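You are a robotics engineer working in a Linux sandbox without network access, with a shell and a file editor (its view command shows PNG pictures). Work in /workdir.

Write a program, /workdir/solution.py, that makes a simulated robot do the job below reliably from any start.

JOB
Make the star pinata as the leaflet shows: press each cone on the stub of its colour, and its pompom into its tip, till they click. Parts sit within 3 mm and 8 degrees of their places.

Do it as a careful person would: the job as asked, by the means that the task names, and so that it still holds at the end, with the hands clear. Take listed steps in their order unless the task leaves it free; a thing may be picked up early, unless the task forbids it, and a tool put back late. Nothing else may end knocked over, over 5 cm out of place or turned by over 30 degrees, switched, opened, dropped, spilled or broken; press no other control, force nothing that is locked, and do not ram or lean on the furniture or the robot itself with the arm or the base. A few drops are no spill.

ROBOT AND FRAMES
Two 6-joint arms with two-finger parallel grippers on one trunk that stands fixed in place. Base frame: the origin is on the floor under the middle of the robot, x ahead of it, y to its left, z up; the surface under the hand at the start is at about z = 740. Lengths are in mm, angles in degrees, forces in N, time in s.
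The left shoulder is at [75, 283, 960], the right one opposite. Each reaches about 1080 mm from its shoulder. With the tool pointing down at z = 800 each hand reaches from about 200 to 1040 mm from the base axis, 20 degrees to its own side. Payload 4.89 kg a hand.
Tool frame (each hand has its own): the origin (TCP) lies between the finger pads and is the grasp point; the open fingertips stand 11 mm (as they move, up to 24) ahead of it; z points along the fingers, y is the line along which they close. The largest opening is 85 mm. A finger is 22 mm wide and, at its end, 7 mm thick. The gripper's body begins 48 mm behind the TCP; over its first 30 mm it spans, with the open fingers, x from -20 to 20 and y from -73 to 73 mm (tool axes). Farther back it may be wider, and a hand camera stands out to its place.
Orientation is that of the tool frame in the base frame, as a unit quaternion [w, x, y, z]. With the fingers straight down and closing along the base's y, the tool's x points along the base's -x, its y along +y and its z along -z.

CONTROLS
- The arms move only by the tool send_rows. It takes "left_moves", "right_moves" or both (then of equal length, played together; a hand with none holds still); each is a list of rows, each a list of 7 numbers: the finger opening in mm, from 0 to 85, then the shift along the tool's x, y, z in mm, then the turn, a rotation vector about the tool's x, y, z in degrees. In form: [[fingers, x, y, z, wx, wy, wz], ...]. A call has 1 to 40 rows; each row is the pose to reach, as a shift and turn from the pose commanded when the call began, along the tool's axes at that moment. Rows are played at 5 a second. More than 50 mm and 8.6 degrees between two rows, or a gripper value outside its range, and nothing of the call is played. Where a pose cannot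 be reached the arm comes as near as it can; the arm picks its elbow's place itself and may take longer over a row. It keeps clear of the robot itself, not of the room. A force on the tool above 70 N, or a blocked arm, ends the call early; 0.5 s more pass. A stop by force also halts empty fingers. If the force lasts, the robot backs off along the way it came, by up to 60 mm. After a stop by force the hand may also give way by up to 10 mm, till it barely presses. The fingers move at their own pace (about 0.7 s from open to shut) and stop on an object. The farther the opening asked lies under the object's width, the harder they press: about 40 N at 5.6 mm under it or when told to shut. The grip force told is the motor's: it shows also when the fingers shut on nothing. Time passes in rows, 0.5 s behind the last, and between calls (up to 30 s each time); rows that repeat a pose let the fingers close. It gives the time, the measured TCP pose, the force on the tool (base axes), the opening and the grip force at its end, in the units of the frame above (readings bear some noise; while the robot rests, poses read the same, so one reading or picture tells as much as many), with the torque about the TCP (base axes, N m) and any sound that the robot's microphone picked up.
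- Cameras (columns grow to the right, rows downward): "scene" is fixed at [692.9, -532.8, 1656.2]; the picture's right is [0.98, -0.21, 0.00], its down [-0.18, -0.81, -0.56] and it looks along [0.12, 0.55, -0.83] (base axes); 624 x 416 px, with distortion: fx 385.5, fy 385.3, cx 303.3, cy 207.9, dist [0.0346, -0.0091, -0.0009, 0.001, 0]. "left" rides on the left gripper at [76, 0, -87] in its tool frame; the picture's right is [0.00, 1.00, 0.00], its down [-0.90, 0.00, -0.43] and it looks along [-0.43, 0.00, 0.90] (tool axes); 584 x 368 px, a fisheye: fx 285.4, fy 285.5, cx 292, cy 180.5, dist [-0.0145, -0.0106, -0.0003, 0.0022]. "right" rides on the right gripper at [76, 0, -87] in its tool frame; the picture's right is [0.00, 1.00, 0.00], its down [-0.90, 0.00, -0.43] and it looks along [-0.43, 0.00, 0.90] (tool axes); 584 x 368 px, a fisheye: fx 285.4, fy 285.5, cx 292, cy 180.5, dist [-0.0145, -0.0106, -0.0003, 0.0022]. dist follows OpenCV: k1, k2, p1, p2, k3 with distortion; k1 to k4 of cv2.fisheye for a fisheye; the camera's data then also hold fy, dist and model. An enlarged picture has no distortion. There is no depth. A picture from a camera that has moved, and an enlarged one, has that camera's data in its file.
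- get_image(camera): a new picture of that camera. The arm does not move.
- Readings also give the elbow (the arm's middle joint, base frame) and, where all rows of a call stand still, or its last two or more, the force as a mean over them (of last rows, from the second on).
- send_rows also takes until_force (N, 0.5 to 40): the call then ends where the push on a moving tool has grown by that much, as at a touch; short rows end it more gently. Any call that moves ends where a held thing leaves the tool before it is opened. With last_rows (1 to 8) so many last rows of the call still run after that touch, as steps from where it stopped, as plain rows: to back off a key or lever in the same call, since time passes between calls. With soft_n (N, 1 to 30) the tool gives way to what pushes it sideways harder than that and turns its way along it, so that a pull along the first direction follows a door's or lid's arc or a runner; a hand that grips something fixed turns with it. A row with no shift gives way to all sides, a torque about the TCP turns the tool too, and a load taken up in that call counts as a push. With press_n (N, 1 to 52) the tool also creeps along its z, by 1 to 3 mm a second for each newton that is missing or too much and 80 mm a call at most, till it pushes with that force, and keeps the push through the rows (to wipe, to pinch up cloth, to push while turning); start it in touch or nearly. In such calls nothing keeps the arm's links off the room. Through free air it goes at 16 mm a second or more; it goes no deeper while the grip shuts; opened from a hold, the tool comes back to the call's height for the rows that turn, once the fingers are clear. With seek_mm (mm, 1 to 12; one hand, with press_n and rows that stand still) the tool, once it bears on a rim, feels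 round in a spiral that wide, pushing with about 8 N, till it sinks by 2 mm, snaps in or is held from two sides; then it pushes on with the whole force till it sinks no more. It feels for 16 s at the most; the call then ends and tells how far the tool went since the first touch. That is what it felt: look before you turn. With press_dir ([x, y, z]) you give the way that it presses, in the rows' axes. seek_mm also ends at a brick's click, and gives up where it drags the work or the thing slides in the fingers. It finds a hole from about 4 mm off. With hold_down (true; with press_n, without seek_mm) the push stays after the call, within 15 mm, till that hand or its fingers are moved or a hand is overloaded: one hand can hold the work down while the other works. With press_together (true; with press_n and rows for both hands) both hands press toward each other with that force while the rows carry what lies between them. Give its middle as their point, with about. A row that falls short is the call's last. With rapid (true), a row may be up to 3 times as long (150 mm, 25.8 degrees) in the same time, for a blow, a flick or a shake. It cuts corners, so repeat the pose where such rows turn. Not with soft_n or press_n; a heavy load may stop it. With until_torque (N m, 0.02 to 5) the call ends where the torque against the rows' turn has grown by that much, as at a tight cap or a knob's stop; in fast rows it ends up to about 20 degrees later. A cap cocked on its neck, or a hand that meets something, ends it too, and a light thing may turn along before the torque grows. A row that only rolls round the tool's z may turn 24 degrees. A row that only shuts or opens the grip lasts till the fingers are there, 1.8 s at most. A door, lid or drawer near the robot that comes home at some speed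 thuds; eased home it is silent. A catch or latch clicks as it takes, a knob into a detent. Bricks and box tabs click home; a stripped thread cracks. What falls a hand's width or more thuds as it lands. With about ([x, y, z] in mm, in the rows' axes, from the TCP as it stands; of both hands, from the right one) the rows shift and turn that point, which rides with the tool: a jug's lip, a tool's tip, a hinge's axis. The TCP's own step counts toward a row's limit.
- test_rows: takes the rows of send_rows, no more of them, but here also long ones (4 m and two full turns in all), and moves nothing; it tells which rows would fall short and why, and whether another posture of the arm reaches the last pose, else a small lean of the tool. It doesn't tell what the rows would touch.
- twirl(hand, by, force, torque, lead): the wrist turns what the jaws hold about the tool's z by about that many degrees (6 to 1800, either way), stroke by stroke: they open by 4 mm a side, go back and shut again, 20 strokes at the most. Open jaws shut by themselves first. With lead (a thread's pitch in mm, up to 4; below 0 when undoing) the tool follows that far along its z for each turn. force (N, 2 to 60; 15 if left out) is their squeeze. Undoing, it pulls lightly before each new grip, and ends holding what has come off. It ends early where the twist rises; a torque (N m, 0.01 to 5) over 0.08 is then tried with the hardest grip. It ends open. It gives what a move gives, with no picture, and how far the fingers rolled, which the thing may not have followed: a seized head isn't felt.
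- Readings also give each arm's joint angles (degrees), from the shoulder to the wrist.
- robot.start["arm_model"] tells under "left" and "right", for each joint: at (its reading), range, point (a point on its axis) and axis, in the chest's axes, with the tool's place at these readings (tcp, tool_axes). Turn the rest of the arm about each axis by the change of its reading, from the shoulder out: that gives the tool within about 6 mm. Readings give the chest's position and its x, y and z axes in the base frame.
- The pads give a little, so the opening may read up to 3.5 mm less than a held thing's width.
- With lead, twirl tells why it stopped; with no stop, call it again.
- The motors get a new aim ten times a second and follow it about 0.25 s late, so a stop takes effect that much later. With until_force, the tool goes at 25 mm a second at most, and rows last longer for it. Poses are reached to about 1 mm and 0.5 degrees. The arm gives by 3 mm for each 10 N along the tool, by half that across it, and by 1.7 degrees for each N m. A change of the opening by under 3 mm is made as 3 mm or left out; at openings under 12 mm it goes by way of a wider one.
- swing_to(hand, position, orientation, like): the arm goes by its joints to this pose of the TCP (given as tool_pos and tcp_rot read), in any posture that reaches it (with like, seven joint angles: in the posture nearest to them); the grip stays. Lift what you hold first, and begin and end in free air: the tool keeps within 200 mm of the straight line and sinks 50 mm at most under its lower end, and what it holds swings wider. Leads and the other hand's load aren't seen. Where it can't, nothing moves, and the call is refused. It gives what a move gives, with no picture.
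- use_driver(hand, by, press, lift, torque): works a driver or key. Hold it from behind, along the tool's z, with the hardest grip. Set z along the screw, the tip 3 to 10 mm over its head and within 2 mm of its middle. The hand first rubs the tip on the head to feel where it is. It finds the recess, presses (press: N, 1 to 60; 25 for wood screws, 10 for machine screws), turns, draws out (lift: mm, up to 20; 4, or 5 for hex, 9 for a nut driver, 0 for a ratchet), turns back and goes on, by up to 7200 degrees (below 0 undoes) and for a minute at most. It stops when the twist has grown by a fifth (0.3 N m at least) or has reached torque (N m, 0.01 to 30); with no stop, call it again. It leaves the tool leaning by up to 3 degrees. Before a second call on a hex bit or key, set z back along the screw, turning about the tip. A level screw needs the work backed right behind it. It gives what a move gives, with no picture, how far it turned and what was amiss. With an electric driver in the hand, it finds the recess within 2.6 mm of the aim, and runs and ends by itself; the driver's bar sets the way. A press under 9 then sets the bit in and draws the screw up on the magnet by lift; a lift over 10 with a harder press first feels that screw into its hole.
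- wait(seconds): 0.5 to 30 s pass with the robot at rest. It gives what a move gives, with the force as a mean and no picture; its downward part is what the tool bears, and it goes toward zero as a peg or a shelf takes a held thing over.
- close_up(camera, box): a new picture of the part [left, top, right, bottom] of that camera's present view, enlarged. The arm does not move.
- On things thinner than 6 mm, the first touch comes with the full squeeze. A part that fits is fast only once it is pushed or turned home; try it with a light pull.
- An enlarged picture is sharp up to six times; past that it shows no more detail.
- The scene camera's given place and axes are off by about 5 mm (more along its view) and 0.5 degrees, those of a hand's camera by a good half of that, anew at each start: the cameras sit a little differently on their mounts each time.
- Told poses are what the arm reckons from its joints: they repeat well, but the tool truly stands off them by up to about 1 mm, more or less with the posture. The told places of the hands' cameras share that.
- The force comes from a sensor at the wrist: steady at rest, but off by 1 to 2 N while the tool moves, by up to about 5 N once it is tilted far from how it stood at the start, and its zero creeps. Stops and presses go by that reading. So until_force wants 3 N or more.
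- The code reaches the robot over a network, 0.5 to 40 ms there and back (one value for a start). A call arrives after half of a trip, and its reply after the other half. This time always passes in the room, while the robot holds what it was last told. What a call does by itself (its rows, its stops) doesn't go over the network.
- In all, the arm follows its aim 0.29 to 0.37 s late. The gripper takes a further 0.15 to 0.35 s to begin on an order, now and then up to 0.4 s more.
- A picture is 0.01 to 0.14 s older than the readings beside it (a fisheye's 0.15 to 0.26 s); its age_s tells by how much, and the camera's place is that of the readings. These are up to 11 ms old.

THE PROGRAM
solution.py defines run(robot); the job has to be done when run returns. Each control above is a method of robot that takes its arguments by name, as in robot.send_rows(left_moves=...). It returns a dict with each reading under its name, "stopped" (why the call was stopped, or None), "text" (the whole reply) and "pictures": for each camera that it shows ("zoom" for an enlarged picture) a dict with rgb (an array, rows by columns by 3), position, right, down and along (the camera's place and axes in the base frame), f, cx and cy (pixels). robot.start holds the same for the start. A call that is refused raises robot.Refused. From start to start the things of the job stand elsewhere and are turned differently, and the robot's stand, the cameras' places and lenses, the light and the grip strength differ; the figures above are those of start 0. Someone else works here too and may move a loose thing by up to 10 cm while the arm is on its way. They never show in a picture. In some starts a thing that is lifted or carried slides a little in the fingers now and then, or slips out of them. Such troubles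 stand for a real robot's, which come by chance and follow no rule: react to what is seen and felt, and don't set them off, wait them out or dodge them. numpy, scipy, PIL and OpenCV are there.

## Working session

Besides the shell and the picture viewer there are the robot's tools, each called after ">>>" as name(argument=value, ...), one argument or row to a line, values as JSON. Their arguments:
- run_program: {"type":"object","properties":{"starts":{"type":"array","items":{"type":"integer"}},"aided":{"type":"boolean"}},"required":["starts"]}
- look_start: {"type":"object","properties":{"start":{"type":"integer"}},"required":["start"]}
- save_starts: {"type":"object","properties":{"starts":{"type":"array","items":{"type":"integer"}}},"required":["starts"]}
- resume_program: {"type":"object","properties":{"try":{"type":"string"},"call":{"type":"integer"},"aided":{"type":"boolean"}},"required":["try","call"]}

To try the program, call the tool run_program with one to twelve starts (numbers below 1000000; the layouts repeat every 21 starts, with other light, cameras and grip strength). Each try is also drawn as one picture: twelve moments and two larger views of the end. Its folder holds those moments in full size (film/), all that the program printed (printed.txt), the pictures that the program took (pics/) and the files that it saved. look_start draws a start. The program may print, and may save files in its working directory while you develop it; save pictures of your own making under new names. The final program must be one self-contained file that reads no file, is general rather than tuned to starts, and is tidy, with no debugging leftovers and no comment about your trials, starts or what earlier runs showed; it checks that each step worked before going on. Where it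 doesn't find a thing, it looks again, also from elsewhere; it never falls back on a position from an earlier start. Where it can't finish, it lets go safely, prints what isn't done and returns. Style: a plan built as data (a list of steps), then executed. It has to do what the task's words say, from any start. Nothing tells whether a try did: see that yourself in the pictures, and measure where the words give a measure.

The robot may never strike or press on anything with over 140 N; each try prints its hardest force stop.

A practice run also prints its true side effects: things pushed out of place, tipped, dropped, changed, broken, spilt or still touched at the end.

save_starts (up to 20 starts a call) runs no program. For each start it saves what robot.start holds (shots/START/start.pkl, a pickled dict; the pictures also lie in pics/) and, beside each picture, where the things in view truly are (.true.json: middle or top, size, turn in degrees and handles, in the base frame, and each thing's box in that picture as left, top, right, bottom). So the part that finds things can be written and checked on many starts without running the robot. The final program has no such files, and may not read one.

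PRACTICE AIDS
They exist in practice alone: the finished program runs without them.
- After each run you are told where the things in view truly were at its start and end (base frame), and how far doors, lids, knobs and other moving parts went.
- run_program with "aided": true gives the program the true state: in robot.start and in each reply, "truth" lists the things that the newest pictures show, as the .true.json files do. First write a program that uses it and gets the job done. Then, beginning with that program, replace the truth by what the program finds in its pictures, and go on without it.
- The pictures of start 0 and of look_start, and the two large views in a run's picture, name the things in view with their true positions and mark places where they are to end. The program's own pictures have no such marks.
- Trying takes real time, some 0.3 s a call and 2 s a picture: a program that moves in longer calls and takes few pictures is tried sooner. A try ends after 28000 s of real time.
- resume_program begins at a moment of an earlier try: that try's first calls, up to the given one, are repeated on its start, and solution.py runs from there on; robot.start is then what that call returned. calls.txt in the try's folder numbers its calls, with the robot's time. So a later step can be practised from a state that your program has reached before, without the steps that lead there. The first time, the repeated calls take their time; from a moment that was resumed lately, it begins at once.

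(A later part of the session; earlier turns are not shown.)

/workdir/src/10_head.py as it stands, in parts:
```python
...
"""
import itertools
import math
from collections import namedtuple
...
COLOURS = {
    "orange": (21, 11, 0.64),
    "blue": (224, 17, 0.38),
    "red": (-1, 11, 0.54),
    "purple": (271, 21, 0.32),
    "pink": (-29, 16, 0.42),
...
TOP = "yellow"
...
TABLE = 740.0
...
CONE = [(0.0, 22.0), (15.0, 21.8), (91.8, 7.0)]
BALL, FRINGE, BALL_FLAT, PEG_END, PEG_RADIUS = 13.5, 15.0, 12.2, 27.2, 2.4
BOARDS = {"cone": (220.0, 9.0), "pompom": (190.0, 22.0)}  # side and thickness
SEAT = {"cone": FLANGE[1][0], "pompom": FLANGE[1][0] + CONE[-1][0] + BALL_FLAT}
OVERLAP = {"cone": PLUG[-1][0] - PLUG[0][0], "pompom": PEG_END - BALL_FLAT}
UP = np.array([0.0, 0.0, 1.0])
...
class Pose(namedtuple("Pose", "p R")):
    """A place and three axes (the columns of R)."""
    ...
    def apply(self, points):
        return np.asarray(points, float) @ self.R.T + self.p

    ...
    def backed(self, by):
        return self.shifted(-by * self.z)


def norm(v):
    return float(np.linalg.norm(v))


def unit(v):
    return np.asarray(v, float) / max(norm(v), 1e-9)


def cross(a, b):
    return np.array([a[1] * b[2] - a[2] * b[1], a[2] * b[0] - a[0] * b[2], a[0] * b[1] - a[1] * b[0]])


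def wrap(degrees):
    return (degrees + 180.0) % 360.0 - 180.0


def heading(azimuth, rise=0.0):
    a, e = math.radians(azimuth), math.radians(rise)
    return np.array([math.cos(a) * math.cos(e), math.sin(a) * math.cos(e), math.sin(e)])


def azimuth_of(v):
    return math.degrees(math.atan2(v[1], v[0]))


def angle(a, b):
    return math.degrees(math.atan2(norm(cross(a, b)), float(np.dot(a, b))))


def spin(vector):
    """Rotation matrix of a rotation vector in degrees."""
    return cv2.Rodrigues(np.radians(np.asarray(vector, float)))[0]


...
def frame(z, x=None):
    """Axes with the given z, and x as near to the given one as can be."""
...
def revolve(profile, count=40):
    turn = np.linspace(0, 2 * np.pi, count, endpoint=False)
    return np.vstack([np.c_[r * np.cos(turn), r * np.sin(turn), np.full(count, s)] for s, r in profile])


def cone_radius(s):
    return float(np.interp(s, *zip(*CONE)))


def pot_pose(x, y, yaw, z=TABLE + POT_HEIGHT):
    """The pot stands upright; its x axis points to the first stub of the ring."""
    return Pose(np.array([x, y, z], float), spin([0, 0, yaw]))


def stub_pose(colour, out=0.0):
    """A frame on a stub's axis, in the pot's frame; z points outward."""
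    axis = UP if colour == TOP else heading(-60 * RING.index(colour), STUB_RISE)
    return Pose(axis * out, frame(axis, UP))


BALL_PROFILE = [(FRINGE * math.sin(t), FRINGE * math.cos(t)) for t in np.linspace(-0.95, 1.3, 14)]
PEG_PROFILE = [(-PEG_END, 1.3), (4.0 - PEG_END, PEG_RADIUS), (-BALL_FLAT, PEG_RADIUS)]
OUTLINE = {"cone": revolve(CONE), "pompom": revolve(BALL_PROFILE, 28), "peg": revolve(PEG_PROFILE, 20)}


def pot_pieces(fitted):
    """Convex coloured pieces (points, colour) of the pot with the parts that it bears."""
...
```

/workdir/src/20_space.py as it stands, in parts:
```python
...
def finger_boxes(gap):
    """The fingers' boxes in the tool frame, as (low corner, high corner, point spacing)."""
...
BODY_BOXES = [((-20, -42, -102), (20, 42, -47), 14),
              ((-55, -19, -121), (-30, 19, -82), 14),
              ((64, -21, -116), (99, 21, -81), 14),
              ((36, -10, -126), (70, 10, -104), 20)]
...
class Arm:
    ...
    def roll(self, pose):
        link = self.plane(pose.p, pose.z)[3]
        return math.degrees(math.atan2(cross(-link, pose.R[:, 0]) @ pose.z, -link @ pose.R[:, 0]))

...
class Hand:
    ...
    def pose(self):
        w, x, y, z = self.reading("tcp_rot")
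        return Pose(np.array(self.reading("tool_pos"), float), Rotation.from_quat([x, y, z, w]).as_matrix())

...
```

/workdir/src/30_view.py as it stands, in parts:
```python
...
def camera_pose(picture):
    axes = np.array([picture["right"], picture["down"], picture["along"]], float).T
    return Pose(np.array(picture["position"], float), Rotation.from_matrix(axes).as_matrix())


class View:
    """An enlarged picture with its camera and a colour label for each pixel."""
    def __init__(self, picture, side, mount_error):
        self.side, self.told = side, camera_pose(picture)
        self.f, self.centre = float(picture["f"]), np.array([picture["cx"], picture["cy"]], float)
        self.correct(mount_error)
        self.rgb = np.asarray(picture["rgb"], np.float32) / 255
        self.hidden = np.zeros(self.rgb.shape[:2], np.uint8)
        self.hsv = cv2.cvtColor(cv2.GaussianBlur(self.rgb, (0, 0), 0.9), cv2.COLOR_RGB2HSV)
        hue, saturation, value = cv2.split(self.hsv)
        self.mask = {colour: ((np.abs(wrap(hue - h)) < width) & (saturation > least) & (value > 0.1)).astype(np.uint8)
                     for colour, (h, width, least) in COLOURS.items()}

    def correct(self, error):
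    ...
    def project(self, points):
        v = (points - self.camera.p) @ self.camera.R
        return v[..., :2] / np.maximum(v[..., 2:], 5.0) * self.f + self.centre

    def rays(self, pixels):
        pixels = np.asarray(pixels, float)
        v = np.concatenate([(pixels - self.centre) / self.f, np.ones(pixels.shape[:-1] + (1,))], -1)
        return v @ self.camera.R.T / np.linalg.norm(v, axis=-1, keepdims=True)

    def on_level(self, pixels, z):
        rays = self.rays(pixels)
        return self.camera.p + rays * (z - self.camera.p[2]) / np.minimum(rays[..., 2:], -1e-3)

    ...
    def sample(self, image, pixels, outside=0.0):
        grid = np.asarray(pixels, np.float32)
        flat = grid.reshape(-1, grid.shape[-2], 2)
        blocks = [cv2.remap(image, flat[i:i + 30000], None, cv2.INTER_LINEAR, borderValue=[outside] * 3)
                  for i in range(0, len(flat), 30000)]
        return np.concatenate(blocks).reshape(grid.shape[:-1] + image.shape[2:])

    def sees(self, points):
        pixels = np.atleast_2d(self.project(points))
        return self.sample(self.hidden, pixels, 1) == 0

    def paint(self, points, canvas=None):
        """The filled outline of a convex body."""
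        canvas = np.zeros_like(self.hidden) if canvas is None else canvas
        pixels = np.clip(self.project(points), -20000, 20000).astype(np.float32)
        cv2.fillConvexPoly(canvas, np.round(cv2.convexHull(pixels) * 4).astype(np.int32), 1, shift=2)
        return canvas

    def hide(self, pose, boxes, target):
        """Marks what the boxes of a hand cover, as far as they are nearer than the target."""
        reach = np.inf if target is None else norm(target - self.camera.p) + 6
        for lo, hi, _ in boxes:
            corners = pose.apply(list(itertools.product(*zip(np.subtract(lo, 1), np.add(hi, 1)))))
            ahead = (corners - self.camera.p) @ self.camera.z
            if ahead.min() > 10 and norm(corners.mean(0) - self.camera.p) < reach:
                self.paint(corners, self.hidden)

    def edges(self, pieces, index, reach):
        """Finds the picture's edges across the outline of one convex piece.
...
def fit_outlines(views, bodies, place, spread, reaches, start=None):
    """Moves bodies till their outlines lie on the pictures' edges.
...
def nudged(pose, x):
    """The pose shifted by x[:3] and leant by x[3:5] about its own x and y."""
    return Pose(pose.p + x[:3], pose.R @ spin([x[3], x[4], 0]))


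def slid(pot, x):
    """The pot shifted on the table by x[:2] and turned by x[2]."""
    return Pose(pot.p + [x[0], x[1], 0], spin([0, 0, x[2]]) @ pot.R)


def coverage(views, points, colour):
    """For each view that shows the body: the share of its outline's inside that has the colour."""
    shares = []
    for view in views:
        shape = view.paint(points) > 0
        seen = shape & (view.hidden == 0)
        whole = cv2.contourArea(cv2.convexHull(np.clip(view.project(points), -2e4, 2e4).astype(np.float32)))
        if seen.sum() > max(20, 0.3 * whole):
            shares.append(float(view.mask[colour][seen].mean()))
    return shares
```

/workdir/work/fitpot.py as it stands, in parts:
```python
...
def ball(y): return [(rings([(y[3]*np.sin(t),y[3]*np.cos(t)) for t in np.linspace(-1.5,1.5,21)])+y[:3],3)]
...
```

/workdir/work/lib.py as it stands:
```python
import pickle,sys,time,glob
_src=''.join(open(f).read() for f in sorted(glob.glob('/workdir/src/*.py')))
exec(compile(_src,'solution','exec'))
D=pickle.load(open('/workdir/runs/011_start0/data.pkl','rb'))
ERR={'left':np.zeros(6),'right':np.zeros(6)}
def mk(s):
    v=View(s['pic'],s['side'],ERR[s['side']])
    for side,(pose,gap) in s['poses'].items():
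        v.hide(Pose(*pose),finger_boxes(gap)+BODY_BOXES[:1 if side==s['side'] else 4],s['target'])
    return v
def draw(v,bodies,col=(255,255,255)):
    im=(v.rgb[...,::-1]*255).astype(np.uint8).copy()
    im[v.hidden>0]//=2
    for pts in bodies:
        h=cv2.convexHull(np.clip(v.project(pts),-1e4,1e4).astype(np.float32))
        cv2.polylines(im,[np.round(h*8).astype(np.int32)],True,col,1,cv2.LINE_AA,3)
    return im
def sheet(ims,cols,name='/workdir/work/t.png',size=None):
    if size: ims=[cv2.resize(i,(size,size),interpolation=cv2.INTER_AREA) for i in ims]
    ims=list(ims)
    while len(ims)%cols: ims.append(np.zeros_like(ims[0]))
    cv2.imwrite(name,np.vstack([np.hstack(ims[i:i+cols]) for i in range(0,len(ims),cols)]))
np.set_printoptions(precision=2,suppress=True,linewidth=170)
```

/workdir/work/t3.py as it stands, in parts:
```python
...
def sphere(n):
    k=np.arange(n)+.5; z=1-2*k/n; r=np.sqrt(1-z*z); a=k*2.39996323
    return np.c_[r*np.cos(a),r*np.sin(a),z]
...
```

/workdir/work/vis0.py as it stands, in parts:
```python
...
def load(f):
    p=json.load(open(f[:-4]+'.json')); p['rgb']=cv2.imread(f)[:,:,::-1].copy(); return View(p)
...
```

View /workdir/work/t.png

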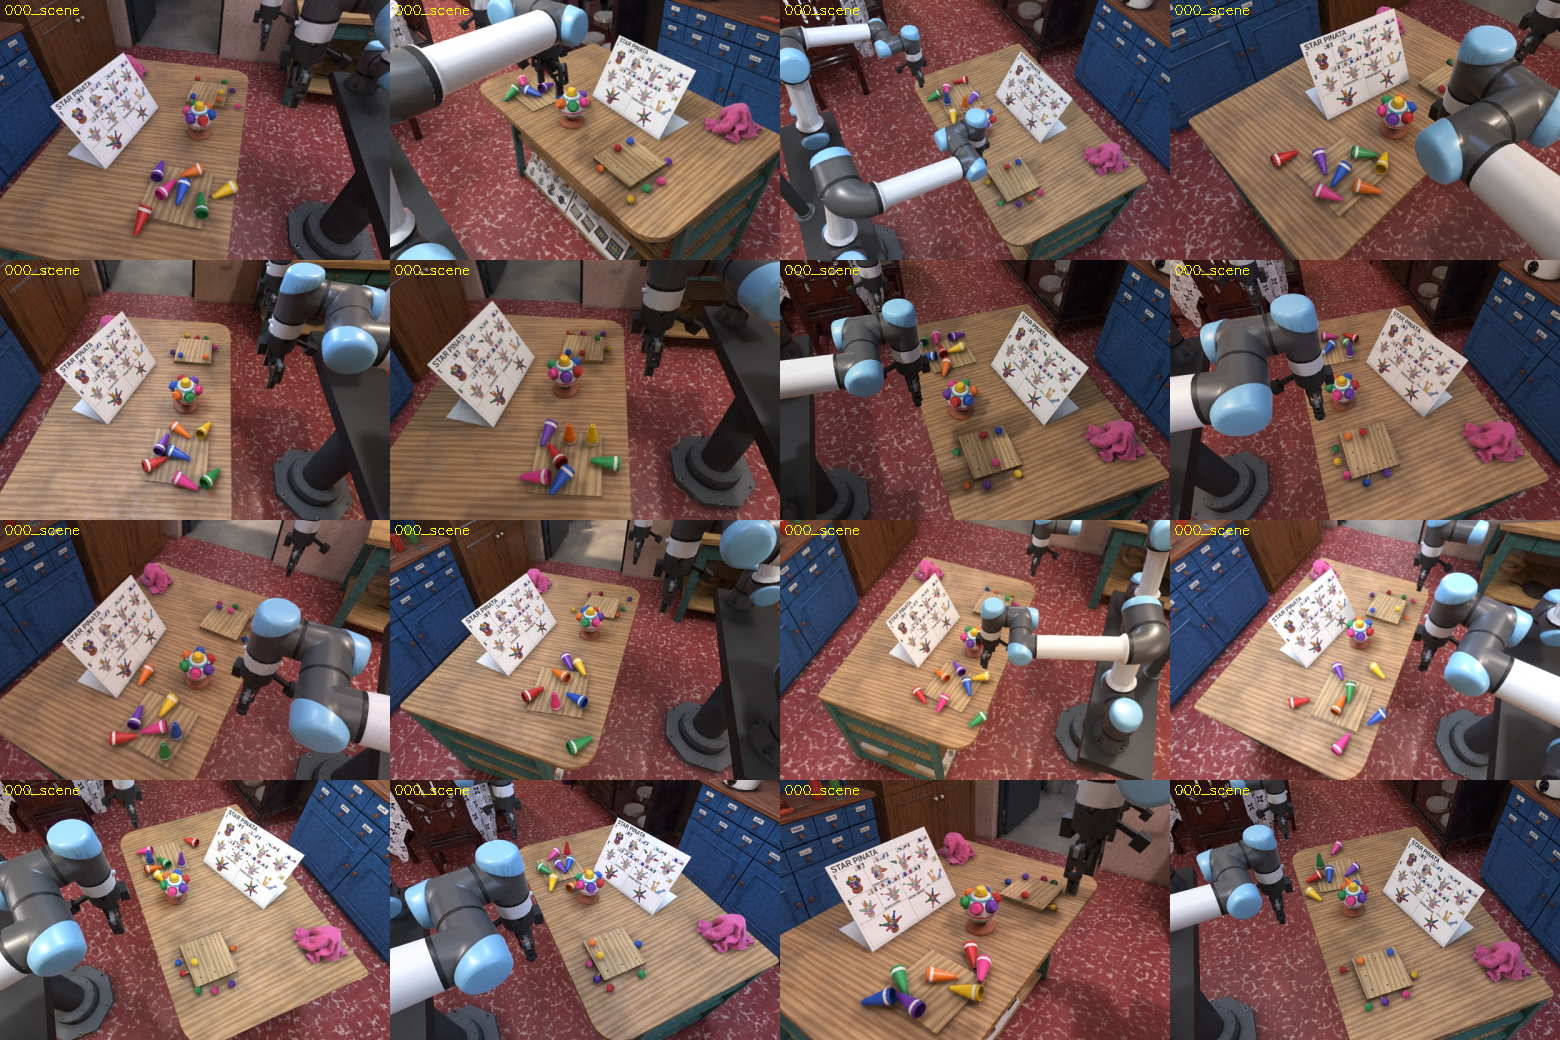

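```bash
cd /workdir; python - <<'E'
s=open('src/30_view.py').read()
s=s.replace('''        self.hsv = cv2.cvtColor(cv2.GaussianBlur(self.rgb, (0, 0), 0.9), cv2.COLOR_RGB2HSV)
        hue, saturation, value = cv2.split(self.hsv)
        self.mask = {colour: ((np.abs(wrap(hue - h)) < width) & (saturation > least) & (value > 0.1)).astype(np.uint8)
                     for colour, (h, width, least) in COLOURS.items()}
''','''        hue, saturation, value = cv2.split(cv2.cvtColor(cv2.GaussianBlur(self.rgb, (0, 0), 0.8), cv2.COLOR_RGB2HSV))
        masks = {colour: (np.abs(wrap(hue - h)) < width) & (saturation > least) & (value > 0.1)
                 for colour, (h, width, least) in COLOURS.items()}
        masks["wood"] = (np.abs(hue - 27) < 16) & (saturation > 0.2) & (value > 0.15) & ~masks["orange"] & ~masks["yellow"]
        masks["white"] = (saturation < 0.2) & (value > 0.8 * np.median(value))
        self.mask = {name: mask.astype(np.uint8) for name, mask in masks.items()}
''')
s=s.replace('''    def hide(self, pose, boxes, target):''','''    def without(self, bodies):
        """The same view with these convex bodies marked as hiding what lies behind them."""
        view = copy.copy(self)
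        view.hidden = self.hidden.copy()
        for points in bodies:
            if ((points - self.camera.p) @ self.camera.z).min() > 10:
                self.paint(points, view.hidden)
        return view

    def hide(self, pose, boxes, target):''')
s=s[:s.index('def coverage(')]
s+='''def likeness(views, points, colour):
    """How well the colour fills a convex body's outline and ends there: 0 to 1, or None if unseen."""
    scores = []
    for view in views:
        if ((points - view.camera.p) @ view.camera.z).min() < 30:
            continue
        hull = cv2.convexHull(view.project(points).astype(np.float32))[:, 0]
        rim = math.ceil(5 * view.scale(points[0]))
        low = np.maximum(np.floor(hull.min(0)).astype(int) - rim, 0)
        high = np.minimum(np.ceil(hull.max(0)).astype(int) + rim + 1, view.hidden.shape[::-1])
        if (high <= low).any():
            continue
        window = np.s_[low[1]:high[1], low[0]:high[0]]
        corners = np.round((hull - low) * 4).astype(np.int32)
        shape = cv2.fillConvexPoly(np.zeros_like(view.hidden[window]), corners, 1, shift=2)
        around = cv2.polylines(shape.copy(), [corners], True, 1, 2 * rim, shift=2) > shape
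        shown = view.hidden[window] == 0
        inside, tinted = shown & (shape > 0), shown & (view.mask[colour][window] > 0)
        if inside.sum() > 0.45 * cv2.contourArea(hull):
            scores.append((inside & tinted).sum() / (inside.sum() + (around & tinted).sum()))
    return float(np.mean(scores)) if scores else None
'''
open('src/30_view.py','w').write(s)
s=open('src/10_head.py').read()
s=s.replace("import itertools\n","import copy\nimport itertools\n")
s=s.replace("SEAT = {",'LEAFLET = (420.0, 297.0, 30.0)  # width, height and lean\nSEAT = {')
open('src/10_head.py','w').write(s)
E
cat > src/40_find.py <<'E'


# ------------------------------------------------------------------ finding things

WORK_AREA = ((520.0, -760.0), (1120.0, 760.0))  # what the arms can reach of the table's level


def blobs(view, colour, level, least, most):
    """Middles, on the given level, of the colour's patches that measure least to most mm2."""
    _, _, stats, middles = cv2.connectedComponentsWithStats(view.mask[colour] * (view.hidden == 0).astype(np.uint8))
    for area, pixel in zip(stats[1:, cv2.CC_STAT_AREA], middles[1:]):
        point = view.on_level(pixel, level)
        inside = (point[:2] > WORK_AREA[0]).all() and (point[:2] < WORK_AREA[1]).all()
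        if inside and least < area / view.scale(point) ** 2 < most:
            yield pixel


def find_pot(views, fitted, height):
    """The pot's pose, from the colours of its stubs or cones; None if it isn't in the views."""
    out = {colour: 100.0 if ("cone", colour) in fitted else 66.0 for colour in COLOURS}
    yaws = np.radians(np.arange(0, 360, 5.0))
    offsets = np.array(list(itertools.product(np.arange(-24, 25, 4.0), repeat=2)))
    best, best_score = None, 0.5
    for view in views:
        for pixel in blobs(view, TOP, height + out[TOP], 600, 9000):
            middles = np.c_[view.on_level(pixel, height + out[TOP])[:2] + offsets, np.full(len(offsets), height)]
            score, count = 0.0, 1.0
            for colour in COLOURS:
                for x, y, z in stub_pose(colour, out[colour]).apply(revolve([(0, 9.0)], 4)):
                    turned = np.c_[x * np.cos(yaws) - y * np.sin(yaws), x * np.sin(yaws) + y * np.cos(yaws), z + 0 * yaws]
                    for other in views:
                        pixels = other.project(middles[:, None] + turned)
                        shown = other.sample(other.hidden, pixels, 1) == 0
                        score, count = score + shown * other.sample(other.mask[colour], pixels), count + shown
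            score = score / np.maximum(count, 20)
            if score.max() > best_score:
                i, j = np.unravel_index(np.argmax(score), score.shape)
                best, best_score = pot_pose(*middles[i, :2], math.degrees(yaws[j]), height), score.max()
    if best is None:
        return None
    return slid(best, fit_outlines(views, [pot_pieces(fitted)], lambda x: [slid(best, x)], [8, 8, 8], (9, 5, 2.5, 1.2)).x)


def guesses(view, kind, colour):
    """Poses that a part may have if it makes one of the view's patches of its colour."""
    if kind == "pompom":
        for pixel in blobs(view, colour, TABLE + BALL, 200, 1500):
            for lift in (0.0, BOARDS[kind][1]):
                yield Pose(view.on_level(pixel, TABLE + BALL + lift), np.eye(3))
        return
    for pixel in blobs(view, colour, TABLE + 25, 500, 6000):
        yield Pose(view.on_level(pixel, TABLE + 45) - 38 * UP, np.eye(3))
        for azimuth in range(0, 360, 15):
            yield Pose(view.on_level(pixel, TABLE + 21), frame(heading(azimuth, -7))).backed(48)


def refit(views, kind, colour, pose, reaches, spread=(6.0, 10.0)):
    """The pose near the given one at which a cone or a pompom's ball fits the pictures best."""
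    points = OUTLINE["cone"] if kind == "cone" else OUTLINE["ball"]
    shift, lean = spread
    rise = shift if len(views) > 1 else min(shift, 3.0 if kind == "cone" else 1.0)
    fit = fit_outlines(views, [[(points, colour)]], lambda x: [nudged(pose, x)],
                       [shift, shift, rise] + [lean if kind == "cone" else 1e-3] * 2, reaches)
    return nudged(pose, fit.x)


def find_part(views, kind, colour, prior=None):
    """The pose of a loose part and how like it the pictures are there (a pompom's axis stays open)."""
    points = OUTLINE["cone"] if kind == "cone" else OUTLINE["ball"]

    def rated(poses):
        scores = [likeness(views, pose.apply(points), colour) or 0.0 for pose in poses]
        return [(scores[i], poses[i]) for i in np.argsort(scores)[::-1] if scores[i] > 0.2]

    poses = [pose for view in views for pose in guesses(view, kind, colour)]
    tries = [pose for _, pose in rated(poses)[:3]] + [pose for _, pose in rated([prior] if prior else [])]
    fits = rated([refit(views, kind, colour, pose, (9, 5, 2.5, 1.5)) for pose in tries])
    return fits[0] if fits else (0.0, None)


def fringe_lines(view, centre, colour):
    """Normals, line directions and weights of the slits and tiers seen on a pompom's ball."""
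    scale = view.scale(centre)
    grey = cv2.GaussianBlur(np.log(view.rgb.max(2) + 0.03), (0, 0), max(0.6, 0.1 * scale))
    gx, gy = cv2.Scharr(grey, -1, 1, 0), cv2.Scharr(grey, -1, 0, 1)
    tensor = cv2.GaussianBlur(np.dstack([gx * gx - gy * gy, 2 * gx * gy, gx * gx + gy * gy]), (0, 0), max(0.8, 0.3 * scale))
    normals = DIRECTIONS[DIRECTIONS @ unit(view.camera.p - centre) > 0.42]
    points = centre + normals * (BALL + FRINGE) / 2
    shown = view.sees(points) & (view.sample(cv2.erode(view.mask[colour], np.ones((5, 5))), view.project(points)) > 0)
    if shown.sum() < 30:
        return np.zeros((0, 7))
    normals, pixels = normals[shown], view.project(points[shown])
    a, b, power = view.sample(tensor, pixels).T + 1e-9
    turn = 0.5 * np.arctan2(b, a)
    lines = np.cross(np.cross(view.rays(pixels), view.rays(pixels + np.c_[-np.sin(turn), np.cos(turn)])), normals)
    weight = (a * a + b * b) / power ** 2 * np.minimum(np.sqrt(power / np.median(power)), 2)
    return np.c_[normals, lines / np.linalg.norm(lines, axis=1, keepdims=True), weight]


def fringe_score(axes, lines):
    """How well the fringe runs along the meridians and parallels about each axis (at most 1)."""
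    u, v = axes @ lines[:, 3:6].T, axes @ np.cross(lines[:, :3], lines[:, 3:6]).T
    return (2 * ((u * u - v * v) / (u * u + v * v + 1e-3)) ** 2 - 1) @ lines[:, 6] / (lines[:, 6].sum() + 1e-9)


def peg_score(view, centre, colour, axes):
    """Evidence in one view for a peg that points against each of the axes."""
    spine = centre - axes[:, None] * np.linspace(BALL_FLAT + 1.5, PEG_END - 2.5, 9)[None, :, None]
    sight = spine - view.camera.p
    sight /= np.linalg.norm(sight, axis=2, keepdims=True)
    across = np.cross(sight, axes[:, None])
    breadth = np.linalg.norm(across, axis=2)
    across /= breadth[..., None] + 1e-9
    depth = ((spine - centre) * sight).sum(2)
    clear = np.linalg.norm(spine - centre - depth[..., None] * sight, axis=2) > FRINGE + 0.5
    shown = (clear | (depth < 0)) & (view.sample(view.hidden, view.project(spine), 1) == 0)
    grey = np.log(view.rgb + 0.04)
    steps = []
    for side in (across, -across):
        inner, middle, outer, beyond = (view.sample(grey, view.project(spine + side * (PEG_RADIUS + out)))
                                        for out in (-1.6, -0.55, 0.55, 1.6))
        steps.append(np.linalg.norm(middle - outer, axis=2)
                     - 0.35 * np.linalg.norm(outer - beyond, axis=2) - 0.1 * np.linalg.norm(inner - middle, axis=2))
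    first, second = np.clip(np.array(steps) / 0.2, 0, 1)
    tinted = view.sample(view.mask[colour], view.project(spine))
    evidence = np.where(clear, (0.3 * (first + second) + np.minimum(first, second) - 0.5) * breadth, 0.5) - 1.2 * tinted
    return (evidence * shown).mean(1)


def find_axis(views, centre, colour, plausible):
    """A pompom's axis from its fringe and its peg; plausible(axes) rates axes beforehand."""
    lines = np.vstack([fringe_lines(view, centre, colour) for view in views])
    coarse = DIRECTIONS[::2]
    rating = fringe_score(coarse, lines[::2]) + plausible(coarse)
    grid = np.array(list(itertools.product(np.arange(-14, 14.1, 1.4), repeat=2)))
    options = []
    for _ in range(3):
        seed = coarse[np.argmax(rating)]
        rating[coarse @ seed > 0.93] = -np.inf
        axes = np.c_[np.tan(np.radians(grid)), np.ones(len(grid))] @ frame(seed).T
        axes /= np.linalg.norm(axes, axis=1, keepdims=True)
        score = fringe_score(axes, lines) + plausible(axes) + sum(peg_score(view, centre, colour, axes) for view in views)
        options.append((score.max(), axes[np.argmax(score)]))
    return max(options, key=lambda option: option[0])[1]


def resting_axes(centre):
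    """Rates a resting pompom's axes: the peg can't reach into the table; mostly it lies on it or stands."""
    def plausible(axes):
        tip = centre[2] - PEG_END * axes[:, 2]
        return 0.15 * (np.abs(tip - TABLE - 2) < 3) - 2.0 * (tip < TABLE - 3) - 0.3 * (tip > centre[2] + 14)
    return plausible


def top_view(view, low, high, level, step):
    """The pixels of a level grid (rows along x, columns along y) and which of them are in sight."""
    x, y = np.meshgrid(np.arange(low[0], high[0], step), np.arange(low[1], high[1], step), indexing="ij")
    pixels = view.project(np.dstack([x, y, np.full_like(x, level)]))
    return pixels, view.sample(view.hidden, pixels, 1) == 0


def board_corners(kind, pose, layers=(0.0,)):
    """Corners of a board, whose pose lies in the middle of its top."""
    side, thickness = BOARDS[kind]
    return pose.apply([(x * side / 2, y * side / 2, -depth * thickness) for x in (-1, 1) for y in (-1, 1) for depth in layers])


def find_board(views, kind, near):
    """A board's pose about a place: it is a little yellower than the table and has sharp edges."""
    (side, thickness), step = BOARDS[kind], 2.0
    low, level = near[:2] - 290, TABLE + thickness
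    tint, sharp, count = 0.0, 0.0, 1e-3
    for view in views:
        pixels, shown = top_view(view, low, low + 580, level, step)
        wood = shown & (view.sample(cv2.erode(view.mask["wood"], np.ones((3, 3))), pixels) > 0)
        if wood.sum() < 2000:
            continue
        red, green, blue = cv2.split(cv2.GaussianBlur(view.sample(view.rgb, pixels), (0, 0), 0.7))
        yellow = (green - blue) / np.maximum(red - blue, 0.02)
        grey = np.log(green + 0.03)
        detail = grey - cv2.GaussianBlur(grey, (0, 0), 1.5)
        slopes = np.dstack([cv2.Sobel(detail, -1, 0, 1), cv2.Sobel(detail, -1, 1, 0)])
        tint = tint + wood * np.clip((yellow - np.median(yellow[wood])) / 0.1, -0.6, 1.2)
        sharp = sharp + wood[..., None] * slopes / 0.12
        count = count + wood
    if np.ndim(count) == 0:
        return None
    tint, sharp = tint / count, sharp / count[..., None]
    x, y = np.meshgrid(*[np.arange(-90, 91) * step] * 2, indexing="ij")
    best, best_score = None, 0.15
    for yaw in np.arange(0, 90, 1.5):
        ahead, left = heading(yaw)[:2], heading(yaw + 90)[:2]
        u, v = np.abs(x * ahead[0] + y * ahead[1]), np.abs(x * left[0] + y * left[1])
        out = np.maximum(u, v) - side / 2
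        band = np.clip(-out / step, -1, 1) * (np.abs(out) < 20)
        score = cv2.filter2D(tint, -1, band / (band > 0).sum(), borderType=cv2.BORDER_CONSTANT)
        for normal, part in ((ahead, u >= v), (left, u < v)):
            line = np.clip(1 - np.abs(out) / step, 0, 1) * part
            score += cv2.filter2D(np.minimum(np.abs(sharp @ normal), 1), -1, 0.35 * line / line.sum(),
                                  borderType=cv2.BORDER_CONSTANT)
        if score.max() > best_score:
            middle = low + step * np.array(np.unravel_index(np.argmax(score), score.shape))
            best, best_score = Pose(np.r_[middle, level], spin([0, 0, yaw])), score.max()
    return best


def largest_patch(views, name, low, high, closing):
    """The convex outline (x, y) of the largest patch of a colour on the table's level."""
    step, found = 4.0, False
    for view in views:
        pixels, shown = top_view(view, low, high, TABLE, step)
        patch = (shown & (view.sample(view.mask[name], pixels) > 0)).astype(np.uint8)
        found = found | (cv2.morphologyEx(patch, cv2.MORPH_OPEN, np.ones((closing, closing))) > 0)
    count, labels, stats, _ = cv2.connectedComponentsWithStats(found.astype(np.uint8))
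    if count < 2 or stats[1:, cv2.CC_STAT_AREA].max() < 400:
        return None
    cells = np.argwhere(labels == 1 + np.argmax(stats[1:, cv2.CC_STAT_AREA]))
    return cv2.convexHull((cells * step + low).astype(np.float32))


def find_table(views):
    return largest_patch(views, "wood", np.array([400.0, -1000.0]), (1200.0, 1000.0), 6)


def find_leaflet(views):
    """The leaning leaflet as a box (pose, half sizes), from its lower edge on the table."""
    outline = largest_patch(views, "white", np.array([850.0, -600.0]), (1300.0, 700.0), 3)
    if outline is None:
        return None
    corners = cv2.approxPolyDP(outline, 10, True)[:, 0].astype(float)
    sides = [(a, b) for a, b in zip(corners, np.roll(corners, -1, 0))
             if abs((b - a)[1]) > abs((b - a)[0]) and min(a[0], b[0]) < corners[:, 0].min() + 30]
    if not sides:
        return None
    first, second = sorted(max(sides, key=lambda side: norm(side[1] - side[0])), key=lambda corner: corner[0])
    width, height, lean = LEAFLET
    along = np.r_[unit(second - first), 0.0]
    upward = heading(azimuth_of(along) - math.copysign(90, along[1]), 90 - lean)
    middle = np.r_[first, TABLE] + along * width / 2 + upward * height / 2
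    return Pose(middle, frame(upward, along)), np.array([width / 2 + 15, 12.0, height / 2 + 10])
E
python - <<'E'
s=open('/workdir/src/10_head.py').read()
s=s.replace('''OUTLINE = {"cone": revolve(CONE), "pompom": revolve(BALL_PROFILE, 28), "peg": revolve(PEG_PROFILE, 20)}
''','''DIRECTIONS = sphere(6000)
OUTLINE = {"cone": revolve(CONE), "pompom": revolve(BALL_PROFILE, 28), "peg": revolve(PEG_PROFILE, 20),
           "ball": sphere(400) * FRINGE}
''')
s=s.replace('''def cone_radius(s):''','''def sphere(count):
    """Evenly spread unit vectors."""
    z, turn = np.linspace(-1, 1, 2 * count + 1)[1::2], np.arange(count) * math.pi * (3 - math.sqrt(5))
    return np.c_[np.sqrt(1 - z * z) * np.cos(turn), np.sqrt(1 - z * z) * np.sin(turn), z]


def cone_radius(s):''')
open('/workdir/src/10_head.py','w').write(s)
E
cat >> work/lib.py <<'E'
import json
def truth(s):
    T={}
    for c in ['scene','left','right']:
        for t in json.load(open(f'/workdir/shots/{s}/pics/000_{c}.true.json'))['things']: T[t['name']]=t
    return T
def start_views(s):
    st=pickle.load(open(f'/workdir/shots/{s}/start.pkl','rb')); out=[]
    for side in ('left','right'):
        p=st['pictures'][side]; f=330.; W,H=1100,700; c=(W/2,H/2-60)
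        K=np.array([[p['f'],0,p['cx']],[0,p['fy'],p['cy']],[0,0,1]])
        # a virtual camera that looks 15 degrees further ahead
        Rv=spin([-14,0,0]); cam=camera_pose(p); 
        m1,m2=cv2.fisheye.initUndistortRectifyMap(K,np.array(p['dist'],float),Rv.T,np.array([[f,0,c[0]],[0,f,c[1]],[0,0,1]]),(W,H),cv2.CV_32FC1)
        R=cam.R@Rv
        v=View(dict(rgb=cv2.remap(p['rgb'],m1,m2,cv2.INTER_CUBIC),position=p['position'],right=R[:,0],down=R[:,1],along=R[:,2],f=f,cx=c[0],cy=c[1]),side,np.zeros(6))
        v.hidden[cv2.remap(np.ones(p['rgb'].shape[:2],np.uint8),m1,m2,cv2.INTER_NEAREST)==0]=1
        w,x,y,z=st[side+'_tcp_rot']
        v.hide(Pose(np.array(st[side+'_tool_pos']),Rotation.from_quat([x,y,z,w]).as_matrix()),finger_boxes(85)+BODY_BOXES[:1],None)
        out.append(v)
    return out
E
cat > work/t7.py <<'E'
exec(open('/workdir/work/lib.py').read())
def test(vs,T,tag):
    t0=time.time()
    pot=find_pot(vs,[],830.)
    tp=T['papered pinata pot']
    print(tag,'pot',None if pot is None else (pot.p[:2]-tp['centre'][:2],round(wrap(azimuth_of(pot.R[:,0])-tp['yaw']-120),1)),'%.1fs'%(time.time()-t0),end=' ')
    bodies=[]
    if pot is not None:
        bodies=[pot.apply(p) for p,_ in pot_pieces([])]+[pot.apply(sphere(200)*57),pot.apply(revolve([(-90,57),(-80,57),(-50,25)]))]
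    v2=[v.without(bodies) for v in vs]; P={}
    for kind in ('cone','pompom'):
        o=[]
        for c in COLOURS:
            sc,p=find_part(v2,kind,c); t=T.get(c+' '+kind)
            if p is None: o.append(c[:2]+' NONE'); continue
            if sc>0.4: P[kind,c]=p
            mid=p.p+p.z*45.9 if kind=='cone' else p.p-[0,0,7 if t['tilt']==0 else 0]
            o.append('%s %.2f %.0f'%(c[:2],sc,norm(mid-t['centre']))+('/%.0f'%(angle(p.z,UP)-t['tilt']) if kind=='cone' else ''))
        print('\n    ',kind,' | '.join(o),end='')
        near=np.median([p.p for (k,c),p in P.items() if k==kind],axis=0)
        b=find_board(v2,kind,near); t=T.get(kind+' board')
        print('   board',None if b is None else (b.p[:2] if t is None else b.p[:2]-t['centre'][:2],round((azimuth_of(b.R[:,0])-(t['yaw'] if t else 0)+45)%90-45,1)),'' if t else '(abs)',end='')
        if b: bodies.append(board_corners(kind,b))
    tab=find_table(v2); lf=find_leaflet(v2)
    print('\n     table',None if tab is None else (tab[:,0].min(0),tab[:,0].max(0)),'leaflet',None if lf is None else (lf[0].p,round(azimuth_of(lf[0].R[:,0]))),'%.1fs'%(time.time()-t0))
    bodies+=[p.apply(OUTLINE['cone' if k=='cone' else 'ball']) for (k,c),p in P.items()]
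    if lf: bodies.append(lf[0].apply(list(itertools.product(*[(-h,h) for h in lf[1]]))))
    return [draw(v,bodies) for v in vs]
if __name__=='__main__':
    x=pickle.load(open('work/cal0.pkl','rb')); ERR['left']=x[4:10]; ERR['right']=x[10:16]
    sheet(test([mk(s) for s in D['survey']],truth(0),'survey'),2)
    for s in map(int,sys.argv[1:]): sheet(test(start_views(s),truth(s),s),1,f'work/d/s{s}.png')
E
python work/t7.py 0 1 2 3 4 5
```

```text
survey pot (array([-0.7 , -0.24]), 0.6) 0.4s 
     cone or 0.69 2/1 | bl 0.77 1/-6 | re 0.76 2/1 | pu 0.78 0/1 | pi 0.78 1/-6 | gr 0.71 1/-1 | ye 0.70 2/-1   board (array([799.24, 406.21]), -3.0) (abs)
     pompom or 0.87 9 | bl 0.80 2 | re 0.85 2 | pu 0.54 8 | pi 0.86 8 | gr 0.75 7 | ye 0.89 2   board (array([-0.61, -0.54]), 0.0) 
     table (array([ 604., -504.], dtype=float32), array([1196.,  692.], dtype=float32)) leaflet (array([1144.51,   56.81,  868.6 ]), -70) 4.0s
0 pot (array([-0.42,  2.19]), 1.0) 0.2s 
     cone or 0.41 8/-4 | bl 0.75 4/-13 | re 0.81 55/5 | pu 0.68 8/-7 | pi 0.73 8/-7 | gr 0.74 2/7 | ye 0.49 21/5   board (array([796.15, 404.31]), 0.0) (abs)
     pompom or 0.79 8 | bl 0.79 24 | re 0.82 2 | pu 0.45 4 | pi 0.82 10 | gr 0.63 8 | ye 0.77 3   board (array([-1.56,  3.24]), 0.0) 
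     table (array([ 600., -500.], dtype=float32), array([1196.,  716.], dtype=float32)) leaflet (array([1140.34,   49.43,  868.6 ]), -71) 3.1s
1 pot None 0.1s 
     cone or 0.74 3/0 | bl 0.64 2/1 | re 0.65 18/-10 | pu 0.63 14/-10 | pi 0.72 2/-18 | gr 0.62 3/-13 | ye 0.76 4/-0   board (array([796.27, 353.47]), 0.0) (abs)
     pompom or 0.88 4 | bl 0.76 24 | re 0.72 846 | pu 0.62 9 | pi 0.75 6 | gr 0.64 5 | ye 0.92 2   board (array([-2.43,  0.43]), 0.0) 
     table (array([ 580., -556.], dtype=float32), array([1140.,  656.], dtype=float32)) leaflet (array([1150.95,  153.57,  868.6 ]), 78) 3.6s
2 pot None 0.0s 
     cone or 0.31 181/-5 | bl 0.60 311/-3 | re 0.47 8/-0 | pu 0.79 6/-0 | pi 0.58 4/2 | gr 0.72 6/-1 | ye 0.27 21/-9   board (array([ 0.63, -0.41]), -0.5) 
     pompom or 0.68 5 | bl 0.70 386 | re 0.78 5 | pu 0.67 704 | pi 0.60 854 | gr 0.84 4 | ye 0.79 11   board (array([ 802.19, -263.65]), -1.5) (abs)
     table (array([ 596., -628.], dtype=float32), array([1196.,  644.], dtype=float32)) leaflet (array([1068.25, -134.  ,  868.6 ]), -90) 3.0s
3 pot None 0.1s 
     cone or 0.68 9/1 | bl 0.68 10/1 | re 0.56 12/-10 | pu 0.62 7/-1 | pi 0.56 307/-94 | gr 0.77 6/9 | ye 0.61 12/-3   board (array([842.07, 335.99]), 0.0) (abs)
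     pompom or 0.51 3 | bl 0.67 8 | re 0.74 9 | pu 0.70 503 | pi 0.70 364 | gr 0.72 3 | ye 0.80 3   board (array([-5.41,  8.86]), 1.5) 
     table (array([ 640., -656.], dtype=float32), array([1196.,  664.], dtype=float32)) leaflet None 3.2s
4 pot (array([-2.58,  6.76]), 1.6) 0.2s 
     cone or 0.63 8/8 | bl 0.64 8/-1 | re 0.62 10/-0 | pu 0.63 7/-11 | pi 0.55 5/4 | gr 0.58 15/-9 | ye 0.51 8/-1   board (array([-4.39,  2.48]), 0.0) 
     pompom or 0.74 6 | bl 0.68 573 | re 0.76 6 | pu 0.41 5 | pi 0.71 6 | gr 0.50 822 | ye 0.74 0   board (array([ 798.61, -259.94]), 0.0) (abs)
     table (array([ 592., -584.], dtype=float32), array([1196.,  668.], dtype=float32)) leaflet (array([1076.62,  114.67,  868.6 ]), -80) 3.1s
5 pot None 0.1s 
     cone or 0.66 4/0 | bl 0.65 10/-4 | re 0.61 5/-5 | pu 0.65 299/-1 | pi 0.73 14/-7 | gr 0.71 6/-8 | ye 0.60 7/-15   board (array([797.4 , 261.97]), 0.0) (abs)
     pompom or 0.72 5 | bl 0.68 9 | re 0.74 6 | pu 0.47 10 | pi 0.59 9 | gr 0.50 674 | ye 0.69 18   board (array([ 4.32, -0.15]), -1.5) 
     table (array([ 584., -668.], dtype=float32), array([1124.,  552.], dtype=float32)) leaflet (array([1052.12,  -68.95,  868.6 ]), 88) 3.2s
```

View /workdir/work/t.png

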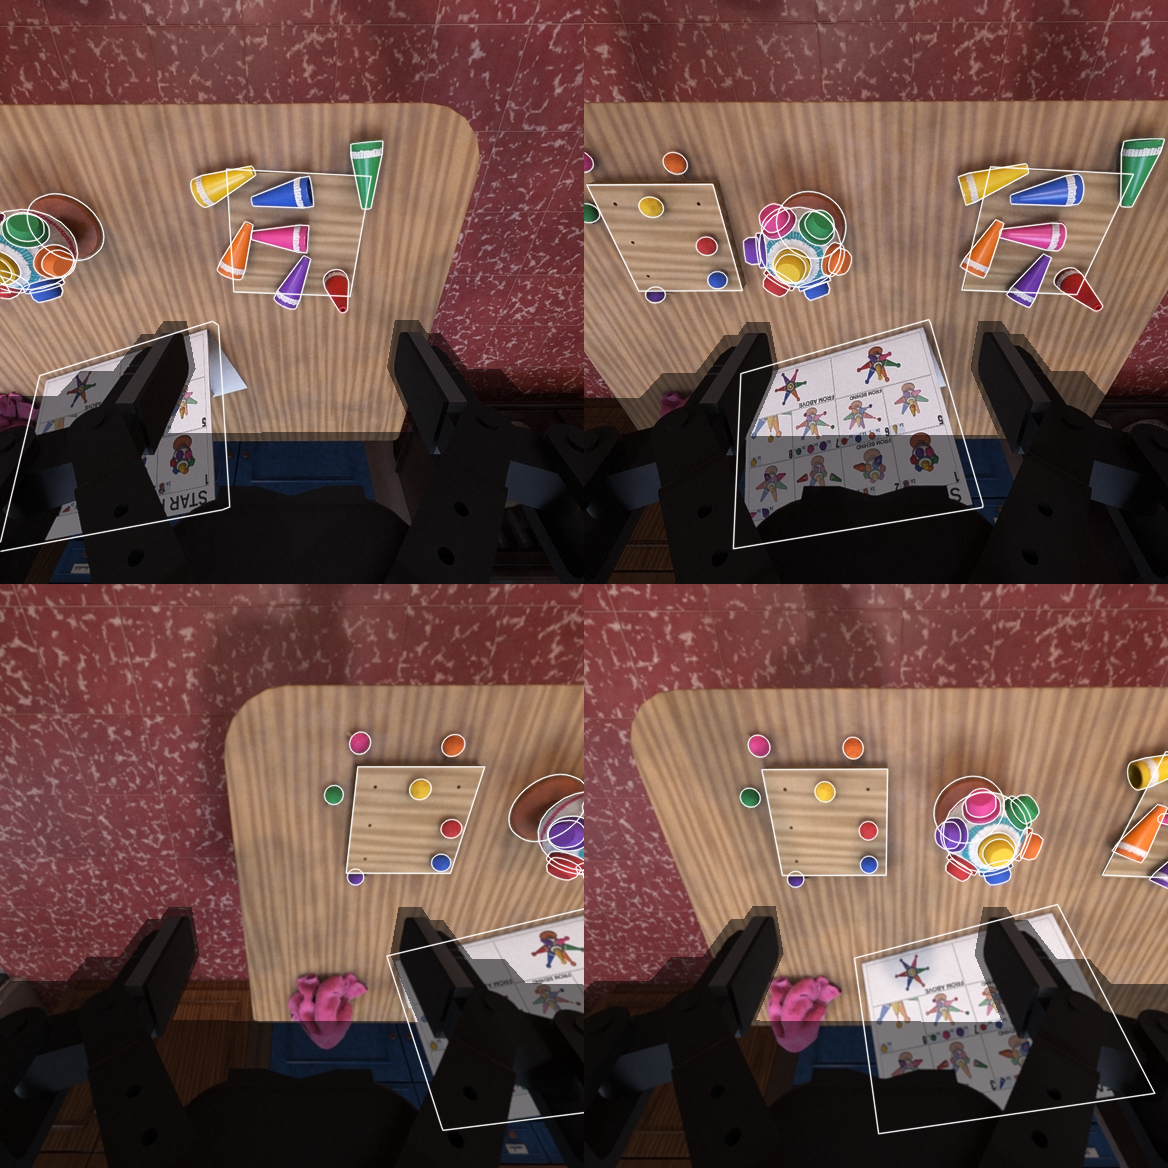

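```bash
cd /workdir; cat > work/t8.py <<'E'
exec(open('/workdir/work/lib.py').read())
x=pickle.load(open('work/cal0.pkl','rb')); ERR['left']=x[4:10]; ERR['right']=x[10:16]
T=truth(0)
ref={'orange':(-179.5,66),'blue':(0,0),'red':(0,0),'purple':(-99.7,66),'pink':(54.5,66),'green':(161.3,66),'yellow':(0,0)}
ims=[]
for c,shots in D['pompom'].items():
    V=[mk(s) for s in shots]; a0=heading(ref[c][0],90-ref[c][1]); c0=np.array(T[c+' pompom']['centre'])+7*a0
    for vs in ([V[:1],V[1:],V] if len(V)>1 else [V]):
        t=time.time()
        sc,p=find_part(vs,'pompom',c)
        a=find_axis(vs,p.p,c,resting_axes(p.p)); P=Pose(p.p,frame(a))
        body=[(OUTLINE['pompom'],c),(OUTLINE['peg'],None)]
        f=fit_outlines(vs,[body],lambda x:[nudged(P,x)],[2,2,2 if len(vs)>1 else 0.7,4,4],(2,1.5,1)); Q=nudged(P,f.x)
        print(c,len(vs),'%.2f'%sc,p.p-c0,'axis err %.1f'%angle(a,a0),'-> ',Q.p-c0,'%.1f'%angle(Q.z,a0),'%.1fs'%(time.time()-t))
for c,shots in D['cone'].items():
    V=[mk(s) for s in shots]; t=T[c+' cone']
    for vs in ([V[:1],V[1:],V] if len(V)>1 else [V]):
        sc,p=find_part(vs,'cone',c)
        print(c,len(vs),'%.2f'%sc,p.p+45.9*p.z-t['centre'],angle(p.z,UP)-t['tilt'],wrap(azimuth_of(p.z)-t['yaw']+90))
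        ims+=[draw(v,[p.apply(OUTLINE['cone'])]) for v in vs] if len(vs)>1 else []
    for c2 in COLOURS:
        sc,p=find_part(V,'cone',c2); t=T[c2+' cone']
        if p is not None: print('     other',c2,'%.2f'%sc,p.p+45.9*p.z-t['centre'],round(angle(p.z,UP)-t['tilt'],1))
sheet(ims,3,size=500)
E
python work/t8.py
```

```text
orange 1 0.95 [-0.79  0.    2.21] axis err 7.7 ->  [-0.79 -0.2   2.57] 3.1 0.2s
orange 1 0.94 [-0.94  0.44  2.63] axis err 8.6 ->  [-1.15  0.54  3.21] 7.4 0.2s
orange 2 0.95 [-0.72  0.24  1.9 ] axis err 8.1 ->  [-0.68  0.23  1.89] 4.7 0.4s
blue 1 0.97 [-1.18  0.16  1.83] axis err 4.6 ->  [-1.35 -0.24  2.56] 5.5 0.1s
blue 1 0.96 [-0.98  0.06  1.18] axis err 6.0 ->  [-1.17  0.12  1.53] 6.5 0.1s
blue 2 0.97 [-1.22  0.18  1.81] axis err 3.8 ->  [-1.23  0.16  1.81] 4.2 0.3s
red 1 0.97 [-0.41  0.22  1.91] axis err 4.1 ->  [-0.61 -0.23  2.76] 4.4 0.1s
purple 1 0.92 [-0.78  1.05  2.27] axis err 7.9 ->  [-0.92  0.86  2.69] 7.4 0.2s
purple 1 0.82 [-0.27  0.75  0.14] axis err 2.4 ->  [ 0.2   1.1  -0.77] 0.9 0.1s
purple 2 0.87 [-0.31  1.84  0.62] axis err 4.1 ->  [-0.64  1.53  1.2 ] 6.0 0.3s
pink 1 0.88 [-1.15  1.33 -1.32] axis err 1.2 ->  [-0.99  1.72 -2.32] 0.8 0.2s
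pink 1 0.95 [-1.05  0.82  0.29] axis err 7.8 ->  [-1.21  0.84  0.39] 1.2 0.1s
pink 2 0.91 [-0.84  0.66 -0.5 ] axis err 3.7 ->  [-1.05  0.67 -0.18] 1.8 0.4s
green 1 0.95 [-0.97 -0.17  0.75] axis err 9.7 ->  [-1.06 -0.32  0.93] 5.7 0.2s
green 1 0.96 [-0.85  0.8   1.44] axis err 8.7 ->  [-0.98  0.97  1.82] 8.5 0.1s
green 2 0.95 [-0.54  0.25  0.24] axis err 4.9 ->  [-0.5   0.23  0.16] 1.1 0.3s
yellow 1 0.96 [-0.64  0.47  1.87] axis err 4.6 ->  [-0.87  0.    2.7 ] 6.2 0.1s
yellow 1 0.96 [0.06 0.42 1.29] axis err 4.9 ->  [-0.11  0.52  1.66] 5.3 0.1s
yellow 2 0.96 [-0.51  0.55  2.1 ] axis err 3.5 ->  [-0.49  0.55  2.12] 4.5 0.3s
orange 1 0.79 [-1.9  -0.78  3.  ] -3.867116183232838 1.26542692960777
orange 1 0.74 [0.04 0.36 1.16] -2.6483052093137047 -1.2709176929547539
orange 2 0.76 [0.04 0.1  0.75] -0.09657563974485583 -0.2848854113353809
     other orange 0.76 [0.04 0.1  0.75] -0.1
     other purple 0.83 [0.61 0.32 0.76] -0.5
     other pink 0.87 [0.44 0.62 2.63] 1.7
red 1 0.87 [ 0.07 -0.09  0.7 ] 0.8825488602622152 -140.34650950454295
red 1 0.86 [ 1.05 -0.68 -1.96] 1.7311177573976997 145.76126284676747
red 2 0.86 [0.13 0.04 0.58] 0.8200839381694804 -165.39997495016075
     other red 0.86 [0.13 0.04 0.58] 0.8
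     other purple 0.84 [0.21 0.08 1.01] 0.2
yellow 1 0.78 [-1.94 -0.81  4.48] 1.2881905931044884 -0.743467860311398
yellow 1 0.82 [-1.45  4.14  7.07] -2.9554423731442228 0.053301293422919116
yellow 2 0.80 [0.05 1.04 0.05] 1.3336596921415236 -0.4873645206660058
     other orange 0.96 [-0.26  0.32 -0.75] -0.4
     other blue 0.91 [ 1.13  0.06 -0.38] 0.4
     other pink 0.88 [1.14 2.78 1.68] -5.6
     other yellow 0.80 [0.05 1.04 0.05] 1.3
```

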